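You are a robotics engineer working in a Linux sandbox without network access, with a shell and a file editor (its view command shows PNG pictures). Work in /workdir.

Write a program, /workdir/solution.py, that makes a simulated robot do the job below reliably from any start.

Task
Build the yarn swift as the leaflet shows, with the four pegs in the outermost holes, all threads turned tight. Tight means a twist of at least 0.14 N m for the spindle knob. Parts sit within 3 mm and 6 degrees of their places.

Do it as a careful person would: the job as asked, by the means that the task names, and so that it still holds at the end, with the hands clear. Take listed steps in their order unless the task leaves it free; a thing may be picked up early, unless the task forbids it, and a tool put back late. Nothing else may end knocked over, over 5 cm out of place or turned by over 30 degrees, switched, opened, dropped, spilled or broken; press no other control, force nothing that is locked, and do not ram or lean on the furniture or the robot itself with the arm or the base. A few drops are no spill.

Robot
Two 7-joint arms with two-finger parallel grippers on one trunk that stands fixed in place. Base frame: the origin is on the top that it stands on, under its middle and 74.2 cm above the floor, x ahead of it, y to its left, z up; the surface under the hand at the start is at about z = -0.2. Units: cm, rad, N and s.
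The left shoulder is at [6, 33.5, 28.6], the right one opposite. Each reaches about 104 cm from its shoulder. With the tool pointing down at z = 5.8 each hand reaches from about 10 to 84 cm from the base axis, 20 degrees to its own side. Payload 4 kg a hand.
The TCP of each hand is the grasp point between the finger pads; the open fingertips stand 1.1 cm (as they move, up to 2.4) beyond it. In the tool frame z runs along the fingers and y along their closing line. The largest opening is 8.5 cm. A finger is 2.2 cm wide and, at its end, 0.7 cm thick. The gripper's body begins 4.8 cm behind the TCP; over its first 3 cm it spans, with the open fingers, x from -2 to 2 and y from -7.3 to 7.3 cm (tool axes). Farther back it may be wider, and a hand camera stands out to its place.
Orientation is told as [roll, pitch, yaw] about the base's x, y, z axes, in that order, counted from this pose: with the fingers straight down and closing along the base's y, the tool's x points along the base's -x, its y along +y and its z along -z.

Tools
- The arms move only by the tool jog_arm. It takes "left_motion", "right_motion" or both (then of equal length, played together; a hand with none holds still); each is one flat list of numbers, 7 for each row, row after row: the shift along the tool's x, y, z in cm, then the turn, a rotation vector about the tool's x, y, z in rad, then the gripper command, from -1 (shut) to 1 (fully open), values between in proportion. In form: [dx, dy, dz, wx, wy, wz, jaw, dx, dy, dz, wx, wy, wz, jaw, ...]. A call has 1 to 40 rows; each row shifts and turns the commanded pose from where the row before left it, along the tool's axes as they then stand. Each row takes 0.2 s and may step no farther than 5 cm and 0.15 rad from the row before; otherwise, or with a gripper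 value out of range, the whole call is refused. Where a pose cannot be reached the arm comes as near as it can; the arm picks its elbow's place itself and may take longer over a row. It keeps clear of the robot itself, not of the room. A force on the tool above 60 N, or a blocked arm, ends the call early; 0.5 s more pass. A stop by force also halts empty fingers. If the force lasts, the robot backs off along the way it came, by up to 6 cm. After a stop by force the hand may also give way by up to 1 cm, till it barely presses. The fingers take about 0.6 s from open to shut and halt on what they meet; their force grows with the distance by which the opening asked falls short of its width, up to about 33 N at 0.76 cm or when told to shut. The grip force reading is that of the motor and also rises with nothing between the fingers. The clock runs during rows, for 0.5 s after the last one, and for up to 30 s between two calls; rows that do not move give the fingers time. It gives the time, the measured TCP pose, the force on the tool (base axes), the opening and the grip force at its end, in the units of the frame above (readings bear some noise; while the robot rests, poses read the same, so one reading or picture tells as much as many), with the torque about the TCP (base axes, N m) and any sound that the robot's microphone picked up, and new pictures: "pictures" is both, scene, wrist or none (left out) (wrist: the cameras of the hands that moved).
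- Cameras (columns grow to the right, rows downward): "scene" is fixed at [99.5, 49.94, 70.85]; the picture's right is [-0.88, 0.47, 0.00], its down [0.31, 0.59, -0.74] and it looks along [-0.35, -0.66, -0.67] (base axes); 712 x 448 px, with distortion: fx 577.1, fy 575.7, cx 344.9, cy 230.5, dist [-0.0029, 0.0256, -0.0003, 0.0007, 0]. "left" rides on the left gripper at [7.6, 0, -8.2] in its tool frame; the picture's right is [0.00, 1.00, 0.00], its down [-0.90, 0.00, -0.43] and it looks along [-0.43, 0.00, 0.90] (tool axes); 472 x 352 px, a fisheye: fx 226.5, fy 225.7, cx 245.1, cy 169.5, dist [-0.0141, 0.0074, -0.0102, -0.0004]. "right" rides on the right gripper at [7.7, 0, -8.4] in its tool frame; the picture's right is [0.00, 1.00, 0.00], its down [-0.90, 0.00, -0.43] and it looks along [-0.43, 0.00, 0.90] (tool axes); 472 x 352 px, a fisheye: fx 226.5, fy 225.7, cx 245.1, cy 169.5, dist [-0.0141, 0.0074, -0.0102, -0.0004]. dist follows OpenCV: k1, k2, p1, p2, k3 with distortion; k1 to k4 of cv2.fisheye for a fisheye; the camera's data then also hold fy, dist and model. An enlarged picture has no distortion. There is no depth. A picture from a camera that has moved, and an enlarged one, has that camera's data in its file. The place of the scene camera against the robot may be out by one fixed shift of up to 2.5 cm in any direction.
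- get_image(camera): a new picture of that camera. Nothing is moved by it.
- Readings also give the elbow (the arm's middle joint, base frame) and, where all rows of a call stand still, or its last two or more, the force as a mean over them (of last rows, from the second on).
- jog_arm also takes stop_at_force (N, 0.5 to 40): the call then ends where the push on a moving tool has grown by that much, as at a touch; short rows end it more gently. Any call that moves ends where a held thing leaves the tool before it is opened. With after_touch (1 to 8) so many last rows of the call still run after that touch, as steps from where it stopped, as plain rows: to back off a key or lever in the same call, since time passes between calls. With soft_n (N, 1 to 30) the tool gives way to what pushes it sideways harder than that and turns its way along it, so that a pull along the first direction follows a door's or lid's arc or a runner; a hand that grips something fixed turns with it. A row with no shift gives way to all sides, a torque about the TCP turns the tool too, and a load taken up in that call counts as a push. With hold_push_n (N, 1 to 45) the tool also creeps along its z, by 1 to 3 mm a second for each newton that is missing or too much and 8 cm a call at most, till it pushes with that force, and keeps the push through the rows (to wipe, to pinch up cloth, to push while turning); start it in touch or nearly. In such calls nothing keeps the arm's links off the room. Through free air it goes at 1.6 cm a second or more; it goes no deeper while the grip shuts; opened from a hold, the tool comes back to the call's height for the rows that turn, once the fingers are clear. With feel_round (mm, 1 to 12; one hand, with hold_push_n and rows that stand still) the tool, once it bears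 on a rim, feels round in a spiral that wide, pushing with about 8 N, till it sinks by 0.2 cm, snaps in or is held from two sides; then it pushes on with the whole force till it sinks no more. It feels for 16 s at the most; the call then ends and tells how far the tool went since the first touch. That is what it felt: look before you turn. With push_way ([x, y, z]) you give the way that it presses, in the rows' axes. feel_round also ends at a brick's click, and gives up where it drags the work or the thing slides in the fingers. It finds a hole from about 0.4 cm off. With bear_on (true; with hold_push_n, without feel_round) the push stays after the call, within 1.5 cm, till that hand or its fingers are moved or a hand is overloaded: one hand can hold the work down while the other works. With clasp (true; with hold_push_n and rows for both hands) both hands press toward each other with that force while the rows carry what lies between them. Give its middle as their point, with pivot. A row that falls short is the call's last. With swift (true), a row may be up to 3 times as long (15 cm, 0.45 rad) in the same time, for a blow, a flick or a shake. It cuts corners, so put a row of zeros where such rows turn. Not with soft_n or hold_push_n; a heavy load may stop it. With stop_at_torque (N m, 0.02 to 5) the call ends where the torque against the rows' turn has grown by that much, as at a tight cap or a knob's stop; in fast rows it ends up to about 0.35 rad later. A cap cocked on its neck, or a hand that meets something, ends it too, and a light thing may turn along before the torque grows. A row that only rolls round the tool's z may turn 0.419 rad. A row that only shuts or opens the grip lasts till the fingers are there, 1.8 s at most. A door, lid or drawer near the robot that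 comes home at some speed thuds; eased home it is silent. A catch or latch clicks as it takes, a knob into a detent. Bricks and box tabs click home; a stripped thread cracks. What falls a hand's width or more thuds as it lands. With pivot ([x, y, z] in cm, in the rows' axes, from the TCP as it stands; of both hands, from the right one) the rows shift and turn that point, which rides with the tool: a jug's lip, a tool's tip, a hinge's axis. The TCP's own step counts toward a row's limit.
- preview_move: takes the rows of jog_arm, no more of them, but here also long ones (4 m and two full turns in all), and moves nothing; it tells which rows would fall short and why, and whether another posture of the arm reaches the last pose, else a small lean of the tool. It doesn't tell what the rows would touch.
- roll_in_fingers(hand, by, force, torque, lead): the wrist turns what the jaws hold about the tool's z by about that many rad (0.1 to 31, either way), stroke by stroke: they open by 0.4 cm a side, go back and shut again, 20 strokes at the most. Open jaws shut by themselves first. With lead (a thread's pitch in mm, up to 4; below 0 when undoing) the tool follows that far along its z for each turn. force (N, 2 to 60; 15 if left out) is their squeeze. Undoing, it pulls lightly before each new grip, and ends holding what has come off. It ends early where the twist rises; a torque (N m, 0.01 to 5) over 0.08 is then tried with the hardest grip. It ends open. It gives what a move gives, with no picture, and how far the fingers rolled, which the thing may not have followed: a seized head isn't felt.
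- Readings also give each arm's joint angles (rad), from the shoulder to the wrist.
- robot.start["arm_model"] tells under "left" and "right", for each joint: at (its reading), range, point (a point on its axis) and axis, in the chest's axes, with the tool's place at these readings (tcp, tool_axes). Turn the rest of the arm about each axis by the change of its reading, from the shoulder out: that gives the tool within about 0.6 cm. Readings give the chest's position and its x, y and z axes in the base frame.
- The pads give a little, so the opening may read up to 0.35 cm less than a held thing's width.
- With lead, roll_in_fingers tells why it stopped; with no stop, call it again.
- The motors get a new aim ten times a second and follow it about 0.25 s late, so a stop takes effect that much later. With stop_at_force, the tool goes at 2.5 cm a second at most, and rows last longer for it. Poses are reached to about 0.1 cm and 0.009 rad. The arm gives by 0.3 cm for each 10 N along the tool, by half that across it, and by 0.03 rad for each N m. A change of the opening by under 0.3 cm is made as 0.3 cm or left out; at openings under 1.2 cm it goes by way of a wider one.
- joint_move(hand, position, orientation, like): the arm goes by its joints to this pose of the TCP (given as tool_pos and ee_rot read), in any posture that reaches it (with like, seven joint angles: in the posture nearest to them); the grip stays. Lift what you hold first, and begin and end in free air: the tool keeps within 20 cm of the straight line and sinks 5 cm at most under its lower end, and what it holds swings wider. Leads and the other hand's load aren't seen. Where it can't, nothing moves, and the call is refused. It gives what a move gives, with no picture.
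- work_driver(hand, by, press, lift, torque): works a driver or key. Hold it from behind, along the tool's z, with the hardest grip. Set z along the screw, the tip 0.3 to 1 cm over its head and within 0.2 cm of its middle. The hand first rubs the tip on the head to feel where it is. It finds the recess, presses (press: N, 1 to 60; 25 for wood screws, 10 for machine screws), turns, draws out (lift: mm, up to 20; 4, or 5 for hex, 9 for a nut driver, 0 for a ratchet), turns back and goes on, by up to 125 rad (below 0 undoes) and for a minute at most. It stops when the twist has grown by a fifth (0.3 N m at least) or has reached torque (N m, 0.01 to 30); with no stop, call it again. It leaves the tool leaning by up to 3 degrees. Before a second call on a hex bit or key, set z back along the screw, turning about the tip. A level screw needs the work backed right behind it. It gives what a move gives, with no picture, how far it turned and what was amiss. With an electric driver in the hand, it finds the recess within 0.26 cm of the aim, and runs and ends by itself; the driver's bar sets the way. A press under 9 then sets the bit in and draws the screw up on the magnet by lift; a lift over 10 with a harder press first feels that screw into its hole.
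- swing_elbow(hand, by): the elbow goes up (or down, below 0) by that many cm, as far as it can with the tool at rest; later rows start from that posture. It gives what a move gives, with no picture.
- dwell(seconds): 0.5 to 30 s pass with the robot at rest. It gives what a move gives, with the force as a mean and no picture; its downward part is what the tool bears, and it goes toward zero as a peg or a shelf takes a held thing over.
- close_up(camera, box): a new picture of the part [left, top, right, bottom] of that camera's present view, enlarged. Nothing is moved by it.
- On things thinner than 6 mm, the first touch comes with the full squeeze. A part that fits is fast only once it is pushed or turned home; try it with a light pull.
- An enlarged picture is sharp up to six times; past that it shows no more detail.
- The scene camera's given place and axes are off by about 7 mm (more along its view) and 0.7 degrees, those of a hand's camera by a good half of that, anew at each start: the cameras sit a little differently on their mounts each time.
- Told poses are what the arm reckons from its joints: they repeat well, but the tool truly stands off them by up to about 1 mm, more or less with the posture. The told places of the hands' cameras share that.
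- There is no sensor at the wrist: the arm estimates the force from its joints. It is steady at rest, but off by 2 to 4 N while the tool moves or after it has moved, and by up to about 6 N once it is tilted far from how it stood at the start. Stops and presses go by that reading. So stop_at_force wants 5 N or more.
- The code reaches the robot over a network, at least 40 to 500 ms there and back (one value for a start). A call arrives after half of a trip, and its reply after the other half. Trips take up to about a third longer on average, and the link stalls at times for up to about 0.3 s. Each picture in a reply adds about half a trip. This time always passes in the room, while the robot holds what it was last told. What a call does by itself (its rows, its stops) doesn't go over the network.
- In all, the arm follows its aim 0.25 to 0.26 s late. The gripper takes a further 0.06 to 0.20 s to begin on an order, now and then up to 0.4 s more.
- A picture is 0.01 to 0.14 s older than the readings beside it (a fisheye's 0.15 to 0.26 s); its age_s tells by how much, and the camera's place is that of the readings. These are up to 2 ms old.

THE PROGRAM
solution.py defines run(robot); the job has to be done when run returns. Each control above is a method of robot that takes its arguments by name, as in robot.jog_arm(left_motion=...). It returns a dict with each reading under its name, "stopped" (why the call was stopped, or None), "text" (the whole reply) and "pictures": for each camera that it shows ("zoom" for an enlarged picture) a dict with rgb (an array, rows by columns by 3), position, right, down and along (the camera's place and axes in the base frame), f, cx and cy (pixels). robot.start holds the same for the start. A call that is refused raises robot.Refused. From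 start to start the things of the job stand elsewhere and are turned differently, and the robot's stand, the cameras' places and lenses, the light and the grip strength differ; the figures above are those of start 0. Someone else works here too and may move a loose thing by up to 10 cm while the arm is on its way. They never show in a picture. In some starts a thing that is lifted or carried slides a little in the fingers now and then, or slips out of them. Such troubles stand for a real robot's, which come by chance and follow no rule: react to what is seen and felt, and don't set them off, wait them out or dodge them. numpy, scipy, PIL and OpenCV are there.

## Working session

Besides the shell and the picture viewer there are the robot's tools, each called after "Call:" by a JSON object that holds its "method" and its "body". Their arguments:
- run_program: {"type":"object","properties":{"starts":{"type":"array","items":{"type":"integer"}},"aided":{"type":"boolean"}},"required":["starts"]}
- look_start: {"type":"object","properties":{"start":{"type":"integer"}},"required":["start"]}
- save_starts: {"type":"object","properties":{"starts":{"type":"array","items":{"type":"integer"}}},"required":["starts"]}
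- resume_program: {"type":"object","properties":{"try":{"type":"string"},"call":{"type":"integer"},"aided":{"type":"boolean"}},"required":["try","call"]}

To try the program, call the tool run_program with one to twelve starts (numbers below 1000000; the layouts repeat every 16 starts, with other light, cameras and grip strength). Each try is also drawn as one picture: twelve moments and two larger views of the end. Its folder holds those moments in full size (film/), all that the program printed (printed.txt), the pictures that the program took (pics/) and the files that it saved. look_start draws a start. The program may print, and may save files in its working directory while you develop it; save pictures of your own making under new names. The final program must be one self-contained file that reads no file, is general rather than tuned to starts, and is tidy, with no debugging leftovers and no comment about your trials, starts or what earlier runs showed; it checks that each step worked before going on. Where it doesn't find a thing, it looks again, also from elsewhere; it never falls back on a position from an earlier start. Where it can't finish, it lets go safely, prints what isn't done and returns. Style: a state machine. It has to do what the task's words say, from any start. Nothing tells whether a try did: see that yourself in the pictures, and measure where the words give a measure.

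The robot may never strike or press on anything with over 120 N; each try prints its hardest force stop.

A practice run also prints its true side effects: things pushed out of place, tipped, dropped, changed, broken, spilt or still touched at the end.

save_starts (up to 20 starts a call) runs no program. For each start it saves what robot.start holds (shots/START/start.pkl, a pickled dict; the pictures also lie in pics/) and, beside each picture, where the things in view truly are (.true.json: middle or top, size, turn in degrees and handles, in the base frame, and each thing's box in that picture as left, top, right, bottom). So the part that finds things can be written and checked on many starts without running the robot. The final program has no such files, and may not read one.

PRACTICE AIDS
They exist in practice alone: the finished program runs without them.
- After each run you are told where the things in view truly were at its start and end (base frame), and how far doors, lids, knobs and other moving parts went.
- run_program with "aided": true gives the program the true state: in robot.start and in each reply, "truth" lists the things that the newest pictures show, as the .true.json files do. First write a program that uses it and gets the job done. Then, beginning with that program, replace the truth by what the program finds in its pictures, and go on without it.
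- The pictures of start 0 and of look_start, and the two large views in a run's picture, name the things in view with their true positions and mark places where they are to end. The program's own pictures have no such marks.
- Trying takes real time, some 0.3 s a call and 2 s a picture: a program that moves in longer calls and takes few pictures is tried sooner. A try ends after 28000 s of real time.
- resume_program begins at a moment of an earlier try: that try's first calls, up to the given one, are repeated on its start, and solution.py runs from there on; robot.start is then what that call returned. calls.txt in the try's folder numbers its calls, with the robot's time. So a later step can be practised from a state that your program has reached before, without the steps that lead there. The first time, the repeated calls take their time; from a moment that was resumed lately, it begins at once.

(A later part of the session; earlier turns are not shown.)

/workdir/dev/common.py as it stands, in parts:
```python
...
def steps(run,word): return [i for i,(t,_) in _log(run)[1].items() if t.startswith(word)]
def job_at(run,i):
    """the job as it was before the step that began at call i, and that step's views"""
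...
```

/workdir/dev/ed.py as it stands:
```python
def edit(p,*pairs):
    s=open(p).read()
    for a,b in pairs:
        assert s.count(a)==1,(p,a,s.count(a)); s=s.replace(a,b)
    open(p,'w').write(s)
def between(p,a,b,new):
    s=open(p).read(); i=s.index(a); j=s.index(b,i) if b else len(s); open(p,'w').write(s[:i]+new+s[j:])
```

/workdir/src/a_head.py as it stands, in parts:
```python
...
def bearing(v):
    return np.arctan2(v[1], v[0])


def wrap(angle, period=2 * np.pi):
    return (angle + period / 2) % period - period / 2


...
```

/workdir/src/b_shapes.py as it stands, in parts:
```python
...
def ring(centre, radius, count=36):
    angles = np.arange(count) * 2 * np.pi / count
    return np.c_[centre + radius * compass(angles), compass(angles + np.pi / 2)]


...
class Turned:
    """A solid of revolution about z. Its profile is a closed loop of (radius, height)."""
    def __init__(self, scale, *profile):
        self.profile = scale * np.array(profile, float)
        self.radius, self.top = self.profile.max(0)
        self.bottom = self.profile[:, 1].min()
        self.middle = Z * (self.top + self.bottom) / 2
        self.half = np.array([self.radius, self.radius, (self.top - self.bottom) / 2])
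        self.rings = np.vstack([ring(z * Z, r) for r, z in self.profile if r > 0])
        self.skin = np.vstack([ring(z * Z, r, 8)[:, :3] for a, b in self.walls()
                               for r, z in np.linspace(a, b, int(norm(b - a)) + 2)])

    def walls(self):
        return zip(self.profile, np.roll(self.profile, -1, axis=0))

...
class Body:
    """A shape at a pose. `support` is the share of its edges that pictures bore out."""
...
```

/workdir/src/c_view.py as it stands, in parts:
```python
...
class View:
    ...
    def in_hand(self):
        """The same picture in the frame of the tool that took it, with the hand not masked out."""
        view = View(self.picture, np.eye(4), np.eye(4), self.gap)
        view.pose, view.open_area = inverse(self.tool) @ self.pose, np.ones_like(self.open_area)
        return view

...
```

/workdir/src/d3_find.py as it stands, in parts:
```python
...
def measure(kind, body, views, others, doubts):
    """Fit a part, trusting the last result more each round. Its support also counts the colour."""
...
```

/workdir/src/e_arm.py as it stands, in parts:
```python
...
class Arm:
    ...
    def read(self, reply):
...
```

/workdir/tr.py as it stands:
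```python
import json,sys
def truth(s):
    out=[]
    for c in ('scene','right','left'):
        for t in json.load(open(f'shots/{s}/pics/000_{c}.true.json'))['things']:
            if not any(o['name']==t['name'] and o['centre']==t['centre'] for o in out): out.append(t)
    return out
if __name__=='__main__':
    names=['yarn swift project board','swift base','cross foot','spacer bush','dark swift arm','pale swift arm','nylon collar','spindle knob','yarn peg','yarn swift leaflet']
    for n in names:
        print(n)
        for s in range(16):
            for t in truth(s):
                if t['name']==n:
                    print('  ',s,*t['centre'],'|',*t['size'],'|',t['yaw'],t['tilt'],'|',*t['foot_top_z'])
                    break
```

View /workdir/v/a.png

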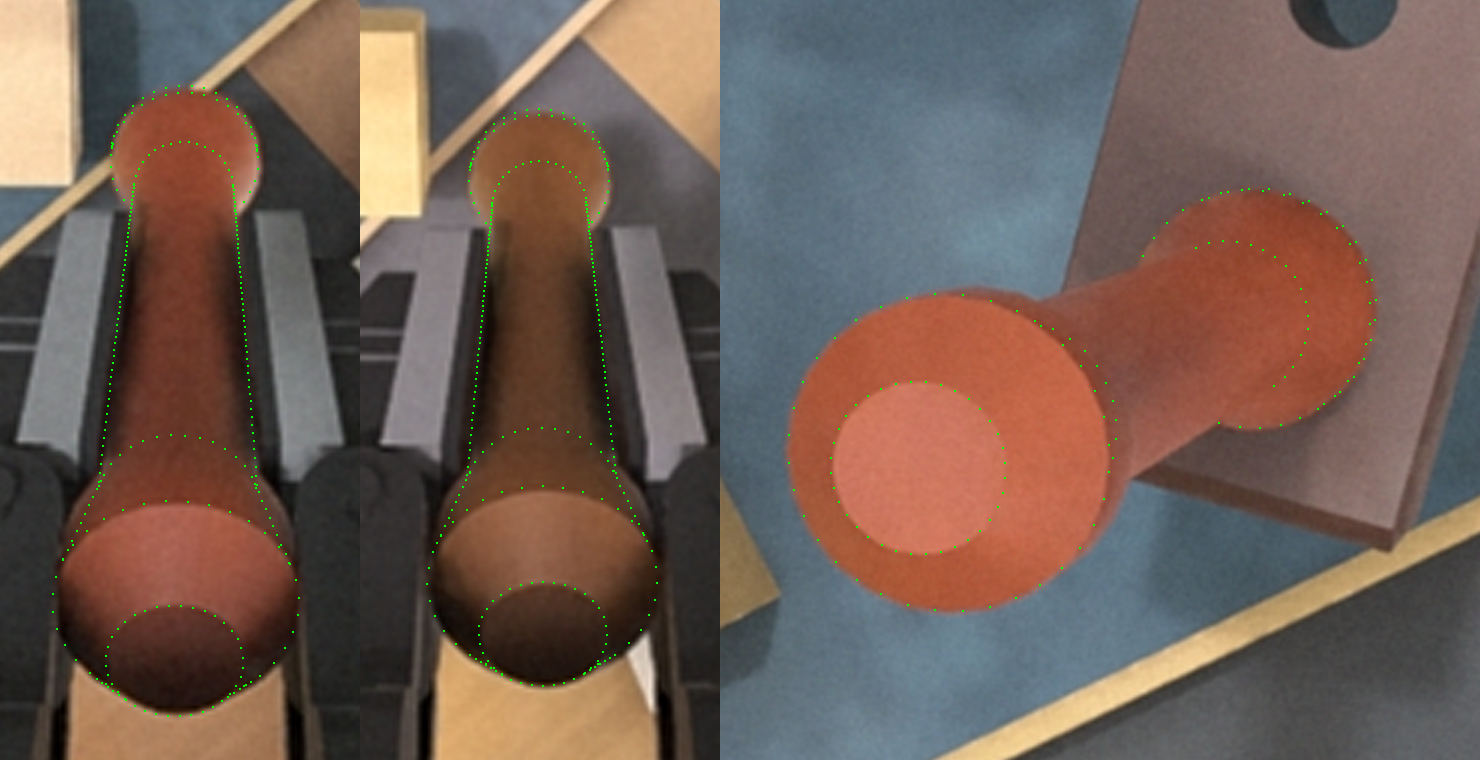

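```bash
cd /workdir && python3 - <<'E'
exec(open('dev/ed.py').read())
edit('src/b_shapes.py',('''        self.rings = np.vstack([ring(z * Z, r) for r, z in self.profile if r > 0])
''','''        slopes = np.array([bearing(b - a) for a, b in self.walls()])
        sharp = wrap(slopes - np.roll(slopes, 1)) > 0.4
        self.rings = np.vstack([ring(z * Z, r) for r, z in self.profile[sharp] if r > 0])
'''))
E
cat > dev/t23.py <<'E'
exec(open('dev/common.py').read())
note=lambda*a:0
G=[]
for r in('020_start14','020_start4','020_start5'):
    for i in steps(r,'check peg')[1:]:
        j,V=job_at(r,i); G.append([j.bench.scale,measure('peg',j.bench.parts[j.name],V,[],(.4,.15)).pose,V,.05])
    for i in steps(r,'align peg')[-3:]:
        j,V=job_at(r,i); V=[v.in_hand() for v in V]; G.append([j.bench.scale,fit(j.load,V,.07,.005).pose,V,.1])
def shape(s,p): return Turned(s,(0,-1.6),(.37,-1.6),(.47,-1.5),(.47,0),(p[0],0),(p[0],p[1]),(p[2],p[3]),(p[2],p[4]),(p[5],p[6]),(p[7],p[8]),(p[9],9.6),(0,9.6))
def score(p,keep=False):
    out=[]
    for g in G:
        sh=shape(g[0],p); sh.rings=np.vstack([ring(z*Z,r) for r,z in sh.profile[[4,9,10]]])
        b=fit(Body(sh,g[1]),g[2],g[3],.01); out.append(b.support)
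        if keep: g[1]=b.pose
    return np.mean(out)
p=np.array([1.1,.3,.7,1.25,7.9,.98,8.5,.93,9.1,.5]); st=np.array([.03,.15,.03,.3,.3,.03,.15,.03,.06,.02]); best=score(p,True); print(best)
for rd in range(3):
    for k in range(10):
        for sg in(1,-1):
            ok=False
            while True:
                q=p.copy(); q[k]+=sg*st[k]; v=score(q)
                if v>best+3e-4 and q[k]>.05: best,p,ok=v,q,True
                else: break
            if ok: break
    best=score(p,True); print(p,best); st*=.6
E
timeout 570 python3 dev/t23.py
```

```text
0.5667322556865884
[1.1  0.3  0.7  1.25 8.2  1.07 8.5  0.93 9.1  0.5 ] 0.5757000094680856
[1.082 0.39  0.7   1.25  8.02  1.07  8.5   0.948 9.1   0.5  ] 0.5934400895132297
[1.093 0.39  0.7   1.25  8.02  1.102 8.5   0.948 9.078 0.5  ] 0.6034506707395473
```

```bash
cd /workdir && cat build.sh && wc -l src/*.py && cat src/a_head.py src/b_shapes.py
```

```text
#!/bin/bash
# build.sh            final file
# build.sh dev [x.py] with logging (and an experiment that replaces run)
cd /workdir
cat src/*.py > solution.py
if [ "$1" = dev ]; then shift; cat "$@" dev/tail.py >> solution.py; else sed -i '/# dev$/d' solution.py; fi
python3 -m py_compile solution.py && wc -l solution.py
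   93 src/a_head.py
  253 src/b_shapes.py
   89 src/c_view.py
   65 src/d1_calib.py
   83 src/d2_fit.py
  146 src/d3_find.py
  161 src/e_arm.py
  251 src/f_bench.py
  155 src/g_crew.py
  284 src/h_job.py
 1580 total
"""Build the yarn swift of the leaflet.

Order: cross foot, spacer bush, dark arm, pale arm, collar, knob, four pegs.

The hand cameras are calibrated on the board's felt. Parts are found in views from
above and measured by fitting their edges, both where they lie and in the fingers.
Lengths are in cm, angles in rad; a pose is a 4 x 4 matrix in the base frame.
"""
from collections import Counter
from dataclasses import dataclass
from functools import cached_property, lru_cache
from itertools import combinations, product

import cv2
import numpy as np
from numpy.linalg import inv as inverse
from scipy import fft
from scipy.optimize import least_squares
from scipy.spatial.transform import Rotation


class Setback(Exception):
    """A step did not work out."""


def note(*words): print(*words, file=open('notes.txt', 'a'))  # dev
# ---------------------------------------------------------------- geometry

X, Y, Z = np.eye(3)


def pose(place=(0, 0, 0), turn=(0, 0, 0)):
    """A pose from a place and a rotation vector or matrix."""
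    out = np.eye(4)
    out[:3, :3] = turn if np.ndim(turn) == 2 else cv2.Rodrigues(np.array(turn, float))[0]
    out[:3, 3] = place
    return out


def apply(frame, points):
    return points @ frame[:3, :3].T + frame[:3, 3]


def shifted(frame, by):
    return pose(by) @ frame


def rotvec(frame):
    return Rotation.from_matrix(frame[:3, :3]).as_rotvec()


def norm(v):
    return np.sqrt(np.einsum("...i,...i", v, v))


def unit(v):
    return v / (norm(v)[..., None] + 1e-12)


def compass(angle):
    return np.stack([np.cos(angle), np.sin(angle), np.zeros_like(angle)], -1)


def bearing(v):
    return np.arctan2(v[1], v[0])


def wrap(angle, period=2 * np.pi):
    return (angle + period / 2) % period - period / 2


def swing(a, b):
    """The shortest rotation vector that takes direction a to direction b."""
    axis = np.cross(a, b)
    return unit(axis) * np.arctan2(norm(axis), a @ b)


def tilt(frame):
    return np.arccos(np.clip(frame[2, 2], -1, 1))


def at_height(place, z):
    return np.array([place[0], place[1], z], float)


def tool_pose(place, heading, lean=0.0):
    """The camera side faces `heading`; the fingers lean that way from straight down."""
    ahead = compass(heading)
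    x = np.cos(lean) * ahead + np.sin(lean) * Z
    z = np.sin(lean) * ahead - np.cos(lean) * Z
    return pose(place, np.column_stack([x, np.cross(z, x), z]))


# ---------------------------------------------------------------- shapes

BOX_GRID = np.array(list(product(np.linspace(-1, 1, 5), repeat=3)))


def line(a, b, spacing=0.3):
    """An edge as rows of point and direction."""
    a, b = np.array([a, b], float)
    count = int(norm(b - a) / spacing) + 1
    points = a + np.outer((np.arange(count) + 0.5) / count, b - a)
    return np.c_[points, np.tile(unit(b - a), (count, 1))]


def ring(centre, radius, count=36):
    angles = np.arange(count) * 2 * np.pi / count
    return np.c_[centre + radius * compass(angles), compass(angles + np.pi / 2)]


def rectangle(left, right, half_width, z, spacing=0.3):
    corners = [(left, -half_width, z), (right, -half_width, z),
               (right, half_width, z), (left, half_width, z)]
    return np.vstack([line(corners[i - 1], corners[i], spacing) for i in range(4)])


def box_distance(points, middle, half):
    out = np.abs(points - middle) - half
    inside = np.maximum(np.maximum(out[..., 0], out[..., 1]), out[..., 2])
    return norm(np.maximum(out, 0)) + np.minimum(inside, 0)


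def box_skin(middle, half, spacing=1.0):
    """Points all over the faces of a box."""
    points = np.array(list(product(*[np.linspace(-1, 1, int(2 * h / spacing) + 2) for h in half])))
    return middle + half * points[np.abs(points).max(1) == 1]


class Turned:
    """A solid of revolution about z. Its profile is a closed loop of (radius, height)."""

    def __init__(self, scale, *profile):
        self.profile = scale * np.array(profile, float)
        self.radius, self.top = self.profile.max(0)
        self.bottom = self.profile[:, 1].min()
        self.middle = Z * (self.top + self.bottom) / 2
        self.half = np.array([self.radius, self.radius, (self.top - self.bottom) / 2])
        slopes = np.array([bearing(b - a) for a, b in self.walls()])
        sharp = wrap(slopes - np.roll(slopes, 1)) > 0.4
        self.rings = np.vstack([ring(z * Z, r) for r, z in self.profile[sharp] if r > 0])
        self.skin = np.vstack([ring(z * Z, r, 8)[:, :3] for a, b in self.walls()
                               for r, z in np.linspace(a, b, int(norm(b - a)) + 2)])

    def walls(self):
        return zip(self.profile, np.roll(self.profile, -1, axis=0))

    def edges(self, eye):
        found = [self.rings]
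        for (r0, z0), (r1, z1) in self.walls():
            if z1 - z0 < 0.25:
                continue
            cosine = (r0 + (r1 - r0) * (eye[2] - z0) / (z1 - z0)) / (norm(eye[:2]) + 1e-9)
            if abs(cosine) < 0.95:
                for out in compass(bearing(eye) + np.arccos(cosine) * np.array([-1, 1])):
                    found.append(line(r0 * out + z0 * Z, r1 * out + z1 * Z, 0.12))
        return np.vstack(found)

    def distance(self, points):
        at = np.c_[norm(points[:, :2]) + 1e-6, points[:, 2]]
        nearest, inside = np.full(len(at), np.inf), np.zeros(len(at), bool)
        for a, b in self.walls():
            if a[0] > 0 or b[0] > 0:
                share = np.clip((at - a) @ (b - a) / norm(b - a) ** 2, 0, 1)
                nearest = np.minimum(nearest, norm(at - a - np.outer(share, b - a)))
            if a[1] != b[1]:
                crossing = a[0] + (at[:, 1] - a[1]) * (b[0] - a[0]) / (b[1] - a[1])
                inside ^= ((a[1] > at[:, 1]) != (b[1] > at[:, 1])) & (at[:, 0] < crossing)
        return np.where(inside, -nearest, nearest)


class Bar:
    """A bar along x, with holes (place, radius) and a half-lap notch above (1) or below (-1)."""

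    def __init__(self, scale, length, notch, holes):
        self.half = scale * np.array([length / 2, 1.8, 1.0])
        self.middle, self.bottom, self.top = scale * Z, 0.0, 2.0 * scale
        self.notch, self.holes = notch, scale * np.reshape(holes, (-1, 2))
        self.lap, self.mouth = 1.84 * scale, 2.04 * scale
        self.skin = box_skin(self.middle, self.half)
        self.skin = self.skin[self.distance(self.skin) < 0.01]
        end, side, mid = self.half
        cut_face, whole_face = mid + notch * mid, mid - notch * mid
        found = [rectangle(-end, end, side, whole_face), rectangle(-self.lap, self.lap, side, mid),
                 rectangle(-end, -self.mouth, side, cut_face), rectangle(self.mouth, end, side, cut_face)]
        for place, radius in self.holes:
            for z in (whole_face, cut_face if place else mid):
                found.append(ring(place * X + z * Z, radius))
        self.lines = np.vstack(found)

    def edges(self, eye):
        return self.lines

    def distance(self, points):
        lap = box_distance(points, self.middle * (1 + self.notch), (self.lap, 9, self.half[2]))
        out = np.maximum(box_distance(points, self.middle, self.half), -lap)
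        for place, radius in self.holes:
            out = np.maximum(out, radius - np.hypot(points[:, 0] - place, points[:, 1]))
        return out


class Block:
    """A plain box whose top face has an outline, and a rim inside that if given."""

    def __init__(self, scale, length, width, bottom, top, rim=0.0):
        self.bottom, self.top = scale * bottom, scale * top
        self.middle = Z * (self.top + self.bottom) / 2
        self.half = scale * np.array([length, width, top - bottom]) / 2
        self.skin = self.middle + self.half * BOX_GRID
        x, y, _ = self.half
        self.lines = np.vstack([rectangle(inset - x, x - inset, y - inset, self.top, x / 60 + 0.2)
                                for inset in {0.0, rim * scale}])

    def edges(self, eye):
        return self.lines

    def distance(self, points):
        return box_distance(points, self.middle, self.half)


class Group:
    """Bodies that move as one."""

    def __init__(self, *bodies):
        self.bodies = bodies
        self.skin = np.vstack([body.skin for body in bodies])
        self.half = np.ptp(self.skin, axis=0) / 2
        self.middle = self.skin.min(0) + self.half

    def edges(self, eye):
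        return np.vstack([body.edges(eye) for body in self.bodies])

    def distance(self, points):
        return np.min([body.distance(points) for body in self.bodies], axis=0)


def kit(scale):
    """The shapes of the kit. A part's origin is the middle of the face that it sits on."""
    bore = [(0, 0.45)]
    holes = bore + [(side * place, 0.5) for side in (-1, 1) for place in (12, 15, 18)]

    def sleeve(radius, height):
        return Turned(scale, (0.55, 0), (radius, 0), (radius, height - 0.04), (radius - 0.04, height),
                      (0.55, height), (0.45, height - 0.1), (0.45, 0.1))

    rack = Body(Block(scale, 3.6, 27, 0, 2), pose(37.25 * scale * X))
    spindle = Turned(scale, (0, 1), (0.4, 1), (0.4, 9.1), (0.295, 9.2), (0, 9.2))
    return {
        "board": Group(Body(Block(scale, 82, 33, -1, 0, rim=0.4), pose()), rack),
        "base": Group(Body(Bar(scale, 26, 1, []), pose()), Body(spindle, pose())),
        "spindle": spindle,
        "cross foot": Bar(scale, 26, -1, bore),
        "dark arm": Bar(scale, 40, 1, holes),
        "pale arm": Bar(scale, 40, -1, holes),
        "bush": sleeve(1.59, 2.8),
        "collar": sleeve(1.5, 1.0),
        "knob": Turned(scale, (0.45, 0), (1.66, 0), (1.66, 2.14), (1.6, 2.2), (0, 2.2), (0, 1.6), (0.45, 1.6)),
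        "peg": Turned(scale, (0, -1.6), (0.37, -1.6), (0.47, -1.5), (0.47, 0), (1.1, 0), (1.1, 0.3),
                      (0.7, 1.25), (0.7, 7.9), (0.95, 9.05), (0.5, 9.6), (0, 9.6)),
    }


@dataclass(eq=False)
class Body:
    """A shape at a pose. `support` is the share of its edges that pictures bore out."""
    shape: object
    pose: np.ndarray
    support: float = 0.0
    growth: float = 1.0

    @property
    def place(self):
        return self.pose[:3, 3]

    @property
    def middle(self):
        return apply(self.pose, self.shape.middle)

    @property
    def skin(self):
        return apply(self.pose, self.shape.skin)

    def solids(self):
        if not isinstance(self.shape, Group):
            return [self]
        return [solid for body in self.shape.bodies for solid in body.at(self.pose @ body.pose).solids()]

    def at(self, frame):
        return Body(self.shape, frame)

    def turned(self, turn):
        return self.at(pose(self.middle, turn) @ shifted(self.pose, -self.middle))

    def edges(self, eye):
        local = self.shape.edges(apply(inverse(self.pose), eye))
        return np.c_[apply(self.pose, local[:, :3]), local[:, 3:] @ self.pose[:3, :3].T]

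    def distance(self, points):
        local = apply(inverse(self.pose), points)
        out = box_distance(local, self.shape.middle, self.shape.half)
        near = out < 1.0
        if near.any():
            out[near] = self.shape.distance(local[near])
        return out


def distance_to(bodies, points, limit=3.0):
    """How far the points are from the nearest of the bodies, up to a limit."""
    out = np.full(points.shape[:-1], limit)
    low, high = points.reshape(-1, 3).min(0) - limit, points.reshape(-1, 3).max(0) + limit
    for body in bodies:
        half = np.abs(body.pose[:3, :3]) @ body.shape.half
        if np.all(body.middle + half > low) and np.all(body.middle - half < high):
            out = np.minimum(out, body.distance(points))
    return out


def fingertip(gap):
    """How far the fingertips stand beyond the TCP."""
    return np.sqrt(5.715 ** 2 - (gap / 2 - 0.55) ** 2) - 3.255


def hand_boxes(gap):
    """The hand as boxes (middle, half size) in the tool frame: fingers, palm, cameras, wrist."""
    tip, side = fingertip(gap), gap / 2
    spans = [((-1.1, 1.1), (side, side + 0.75), (tip - 0.7, tip)),
             ((-1.1, 1.1), (side, side + 1.4), (tip - 3.8, tip - 0.7)),
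             ((-1.8, 1.8), (side, side + 3.3), (tip - 5.0, tip - 3.8)),
             ((-1.9, 1.9), (side * 0.6, side * 0.6 + 4.7), (-4.8, tip - 5.0))]
    spans = [(x, both, z) for x, y, z in spans for both in (y, (-y[1], -y[0]))]
    spans += [((-2.0, 2.0), (-7.0, 7.0), (-9.0, -4.8)),
              ((4.0, 9.9), (-1.4, 1.4), (-11.5, -8.2)),
              ((-5.6, -3.0), (-1.9, 1.9), (-12.0, -8.1)),
              ((3.0, 8.1), (-4.8, 4.8), (-16.5, -14.1)),
              ((-3.8, 3.8), (-3.8, 3.8), (-34.0, -9.8))]
    return [(np.mean(s, 1), np.ptp(s, axis=1) / 2) for s in np.array(spans)]


@lru_cache(maxsize=None)
def hand_skin(gap):
    """Points all over the fingers, and all over the rest of the hand."""
    boxes = hand_boxes(gap)
    return (np.vstack([box_skin(*box, 1.2) for box in boxes[:4]]),
            np.vstack([box_skin(*box, 2.0) for box in boxes[4:]]))
```

```bash
cd /workdir && cat src/h_job.py
```

```text
# ---------------------------------------------------------------- the job

MOST_TRIES = 10
PITCH = 0.125
WRIST_RANGE = 2.7


def way_out(tool):
    """The most upward direction in which the fingers can leave a part."""
    return unit(Z - tool[2, 1] * tool[:3, 1])


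class Job:
    """The state machine. Each state does one step, checks it and returns the next state.

    `name` is the part in work, `load` that part in the frame of the tool that holds it, `goal` the
    pose that it is to end in and `put` the tool's pose for that.
    """

    def __init__(self, robot):
        self.robot, self.crew, self.tries = robot, Crew(robot), Counter()
        self.name, self.views = "board", []
        self.bench = self.plan = self.arm = self.load = self.goal = self.put = None

    def run(self):
        state = self.survey
        while state:
            try:
                self.robot.tag = f"{state.__name__} {self.name}"; note("==", len(self.robot.log), self.robot.tag); _S[len(self.robot.log)] = self.robot.tag, snapshot(self)  # dev
                state = state()
            except (Setback, self.robot.Refused) as trouble:
                print(f"{self.name}: {trouble}")
                note("SETBACK", trouble)  # dev
                self.tries[self.name] += 1
                state = self.recover if self.tries[self.name] < MOST_TRIES else self.give_up

    def left_to_do(self):
        return [name for name in (*STACK, *PEGS) if not self.bench or name not in self.bench.fitted]

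    # ---- states

    def survey(self):
        self.views = self.crew.survey()
        self.bench = self.crew.bench
        for peg, place in zip(PEGS, self.bench.rack_places()):
            self.bench.parts[peg] = Body(self.bench.kit["peg"], place)
        return self.take_stock

    def take_stock(self):
        self.views += [self.crew.overlook(point) for point in self.crew.lookouts()[:3]]
        for self.name in ("base", "pale arm", "dark arm", "cross foot", "collar", "bush", "knob"):
            if self.name not in self.bench.parts:
                self.crew.locate(self.name, self.views)
        self.views = []
        return self.choose

    def choose(self):
        """Plan for the next part of the leaflet, or for one that lies in its way."""
        self.crew.locate_swift()
        if not self.left_to_do():
            return self.finish
        due = self.left_to_do()[0]
        self.name = (self.bench.in_the_way(due) + [due])[0]
        self.crew.locate(self.name)
        self.plan = plan_for(self.crew.arms, self.bench, self.name, self.name == due)
        self.arm = self.plan.arm
        note("plan", self.name, self.arm.side, self.plan.final, round(self.plan.cost, 1), self.plan.pick[:3, 3], self.plan.put[:3, 3])  # dev
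        return self.reach

    def reach(self):
        """Bring the open hand over the part, and see that it still lies there."""
        arm, plan, body = self.arm, self.plan, self.bench.parts[self.name]
        hand = np.vstack([*hand_skin(WIDE_OPEN), *hand_skin(plan.opening)])
        rise = self.bench.relief().lift(apply(plan.pick, hand), 2.0, 1.6)
        self.crew.travel(arm, shifted(plan.pick, rise * way_out(plan.pick)), opening=WIDE_OPEN)
        turn = 0.3 / body.shape.half.max() * (isinstance(body.shape, Bar) or tilt(body.pose) > 0.2)
        seen = fit(body, [arm.look()], (0.4, 0.4, 0), turn * Z, self.bench.without(self.name), pose(body.middle))
        note("reach", seen.middle - body.middle, round(seen.support, 2))  # dev
        if seen.support < 0.8 * SURE or norm(seen.middle - body.middle) > 0.5:
            raise Setback("it is no longer where it was")
        plan.pick = seen.pose @ inverse(body.pose) @ plan.pick
        self.bench.parts[self.name] = seen
        return self.grip

    def grip(self):
        arm, plan, body = self.arm, self.plan, self.bench.parts[self.name]
        up = way_out(plan.pick)
        arm.go(shifted(plan.pick, (arm.aim - plan.pick)[:3, 3] @ up * up), opening=plan.opening)
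        arm.move(plan.pick, step=0.5, stop_at_force=10)
        if norm((arm.tool - plan.pick)[:3, 3]) > 0.4:
            raise Setback("the fingers met something on their way")
        arm.move(opening=0)
        self.load = body.at(inverse(plan.pick) @ body.pose)
        self.goal = plan.put @ self.load.pose
        self.feel_load()
        arm.go(shifted(arm.aim, (0.6 - body.shape.bottom) * up), step=0.5)
        self.feel_load()
        return self.align if plan.final else self.lay_down

    def lay_down(self):
        arm, relief = self.arm, self.bench.relief(self.name)
        self.crew.travel(arm, shifted(self.goal @ inverse(self.load.pose), 2 * Z), relief, self.load)
        self.load = self.load_in([arm.close_up(apply(arm.tool, self.load.middle), 5.0)])
        self.put = self.goal @ inverse(self.load.pose)
        arm.go(self.over(2.0))
        arm.move(self.over(0.0), step=0.25, stop_at_force=6)
        self.let_go()
        self.tries[self.name] += 1
        return self.choose if self.tries[self.name] < MOST_TRIES else self.give_up

    def align(self):
        """Measure the held part and its seat in the same pictures, taken from either side."""
        arm, bench, views, loads = self.arm, self.bench, [], []
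        self.put, relief = self.goal @ inverse(self.load.pose), bench.relief(self.name)
        mouth = self.mouth()
        hover = self.over(mouth[2] + 1.1 - apply(self.put, self.load.skin)[:, 2].min())
        for stop in sorted((hover @ pose(side * Y) for side in (-4, 4)), key=lambda at: norm((at - arm.aim)[:3, 3])):
            self.crew.travel(arm, stop, relief, self.load)
            self.feel_load()
            loads.append(self.load.at(arm.tool @ self.load.pose))
            views.append(arm.close_up([mouth, loads[-1].place, apply(loads[-1].pose, self.load.shape.top * Z)], 3.0))
        self.load = self.load_in(views)
        self.put = self.seat_in(views, loads) @ inverse(self.load.pose)
        if arm.strain(self.put) == np.inf:
            raise Setback("it has slid too far in the fingers")
        return self.enter

    def enter(self):
        """Start the part on the spindle or in its hole, and see that nothing was pushed aside by that."""
        arm, shape = self.arm, self.load.shape
        clear = self.mouth()[2] - apply(self.put, self.load.skin)[:, 2].min()
        touch = clear - shape.half[2] * (isinstance(shape, Bar) and shape.notch < 0)
        arm.go(self.over(clear + 1.0), step=2.0)
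        arm.go(self.over(touch + 0.5), step=1.0)
        arm.move(self.over(touch - 0.9), step=0.15, stop_at_force=6)
        self.feel_load()
        depth = touch - (arm.tool - self.put)[2, 3]
        note("enter depth", round(depth, 2), (arm.tool - self.put)[:2, 3], arm.force)  # dev
        if self.name == "knob":
            return self.screw_on if depth > 0.12 else self.lift_off
        views = [arm.close_up([self.mouth(), apply(arm.tool, self.load.middle)], 4.0)]
        before, self.load = self.load, self.load_in(views)
        depth -= norm(self.load.place - before.place)
        if self.name in PEGS:
            others = self.bench.without(self.name, *ARMS) + [self.load.at(arm.tool @ self.load.pose)]
            depth += fit(self.bench.host(self.name, self.goal), views, (0.1, 0.1, 0.6), 0, others).place[2]
        note("net depth", round(depth, 2))  # dev
        return self.lower if depth > 0.45 else self.lift_off

    def lower(self):
        self.put = shifted(self.put, (self.goal - self.put @ self.load.pose)[2, 3] * Z)
        self.arm.move(self.over(0.0 if self.name in PEGS else -0.15), step=0.25, stop_at_force=7)
        self.feel_load()
        note("lower", (self.arm.tool - self.put)[:3, 3], self.arm.force)  # dev
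        if (self.arm.tool - self.put)[2, 3] > 0.4:
            return self.lift_off
        self.let_go()
        return self.check

    def lift_off(self):
        """The part didn't go on: take it off for another try."""
        self.tries[self.name] += 1
        rise = self.mouth()[2] + 1.0 - apply(self.arm.tool, self.load.skin)[:, 2].min()
        self.arm.go(shifted(self.arm.aim, rise * Z), step=0.8)
        if self.tries[self.name] % 3 == 0:
            raise Setback("it doesn't go on in this grip")
        return self.align

    def screw_on(self):
        """Turn the knob down stroke by stroke, until the twist rises."""
        arm = self.arm
        for _ in range(16):
            height = (arm.tool @ self.load.pose - self.goal)[2, 3]
            stopped = arm.spin(arm.roll + WRIST_RANGE, 0.3 if height > 0.3 else 0.14, hold_push_n=8, stop_at_torque=0.35)
            self.feel_load()
            arm.read(self.robot.dwell(seconds=1.0))
            held, level = arm.moment[2], arm.tool[2, 3]
            arm.move(opening=self.plan.opening)
            arm.read(self.robot.dwell(seconds=1.0))
            note("stroke", round(height, 2), round(arm.roll, 2), held, arm.moment[2], stopped)  # dev
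            if stopped and height < 0.3:
                self.let_go()
                self.crew.locate_swift()
                self.goal = self.bench.seats("knob")[0]
                return self.check
            arm.spin(arm.roll - WRIST_RANGE, 0.4)
            arm.go(tool_pose(at_height(apply(self.put, self.load.place), level), split(arm.aim)[0]))
            arm.move(opening=0)
        raise Setback("it doesn't get tight")

    def check(self):
        """See that the part sits in its place."""
        bench, name = self.bench, self.name
        body = bench.parts[name].at(self.goal)
        views = self.crew.close_ups(body)
        seat = body.at(self.seat_in(views, [body]))
        seen = measure(kind_of(name), seat, views, bench.without(name), (0.7, 0.15))
        note("check", seen.middle - seat.middle, round(tilt(seen.pose), 3), round(seen.support, 2))  # dev
        if seen.support < 0.8 * SURE:
            raise Setback("it isn't in its place")
        if norm(seen.middle - seat.middle) > 0.28 or abs(seen.pose[2, 2]) < np.cos(0.12):
            bench.parts[name] = seen
            raise Setback("it doesn't sit right")
        bench.fitted.append(name)
        return self.choose

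    def recover(self):
        """Put back what is still held, and clear the hand."""
        arm = self.crew.active
        if self.load and self.holding():
            self.goal = self.bench.parts[self.name].pose
            return self.lay_down
        if self.load:
            fallen = self.load.at(arm.tool @ self.load.pose)
            if self.plan.final and norm((fallen.pose - self.goal)[:2, 3]) < 0.6:
                self.let_go()
                return self.check
            self.goal = shifted(fallen.pose, (self.bench.board.place[2] - fallen.skin[:, 2].min()) * Z)
            self.let_go()
        arm.untangle()
        return self.survey if not self.bench else self.take_stock if self.views else self.choose

    def give_up(self):
        arm = self.crew.active
        if self.load and self.holding():
            arm.move(shifted(arm.aim, -20 * Z), step=0.5, stop_at_force=6)
        arm.move(opening=arm.gap + 1.5)
        arm.move(shifted(arm.aim, max(0, 26 - arm.aim[2, 3]) * Z))
        print("Not done: " + ", ".join(self.left_to_do() or ["the last check"]))

    def finish(self):
        self.crew.travel(self.crew.active, self.crew.active.rest_pose())
        print("The swift is built.")

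    # ---- what the states share

    def over(self, height):
        return shifted(self.put, height * Z)

    def mouth(self):
        """Where the part has to go on or in: the spindle's tip, or the top of a peg's hole."""
        if self.name in PEGS:
            return self.goal[:3, 3]
        return apply(self.bench.parts["base"].pose, self.bench.kit["spindle"].top * Z)

    def holding(self):
        return -0.45 < self.arm.gap - grip_width(self.load.shape) < 0.7

    def feel_load(self):
        if not self.holding():
            raise Setback("it isn't in the fingers")

    def let_go(self):
        self.arm.move(opening=max(self.plan.opening, self.arm.gap + 0.7))
        self.bench.parts[self.name], self.load = self.load.at(self.goal), None

    def load_in(self, views):
        """The held part as the views show it. It can slide along the pads and turn between them."""
        load, views = self.load, [view.in_hand() for view in views]
        for doubt in (0.6, 0.15):
            load = fit(load, views, (doubt, 0.1, doubt), (0.01, 0.25 * doubt, 0.01), about=pose(1.5 * Z))
        note("load", load.place - self.load.place, rotvec(load.pose @ inverse(self.load.pose)), round(load.support, 2))  # dev
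        return load if load.support > 0.7 * SURE else self.load

    def seat_in(self, views, covering):
        """The goal as the views show it, apart from the covering bodies."""
        bench, about = self.bench, pose(self.mouth())
        host = bench.host(self.name, self.goal)
        others = covering + [body for body in bench.without(self.name) if body not in host.shape.bodies]
        for doubt in (0.5, 0.15):
            host = fit(host, views, (doubt, doubt, 0.2), doubt / 15 * Z, others, host.pose @ about)
        note("host", apply(host.pose, about[:3, 3]) - about[:3, 3], rotvec(host.pose), round(host.support, 2))  # dev
        if host.support < 0.7 * SURE:
            raise Setback("its seat isn't where it was")
        if self.name in PEGS or not self.load:
            return host.pose @ self.goal
        spindle = Body(bench.kit["spindle"], host.pose @ bench.parts["base"].pose)
        tip = fit(spindle, views, 0.06, 0, others + [host])
        note("tip", tip.place - spindle.place, round(tip.support, 2))  # dev
        return shifted(host.pose @ self.goal, tip.place - spindle.place)


def run(robot):
    Job(robot).run()
```

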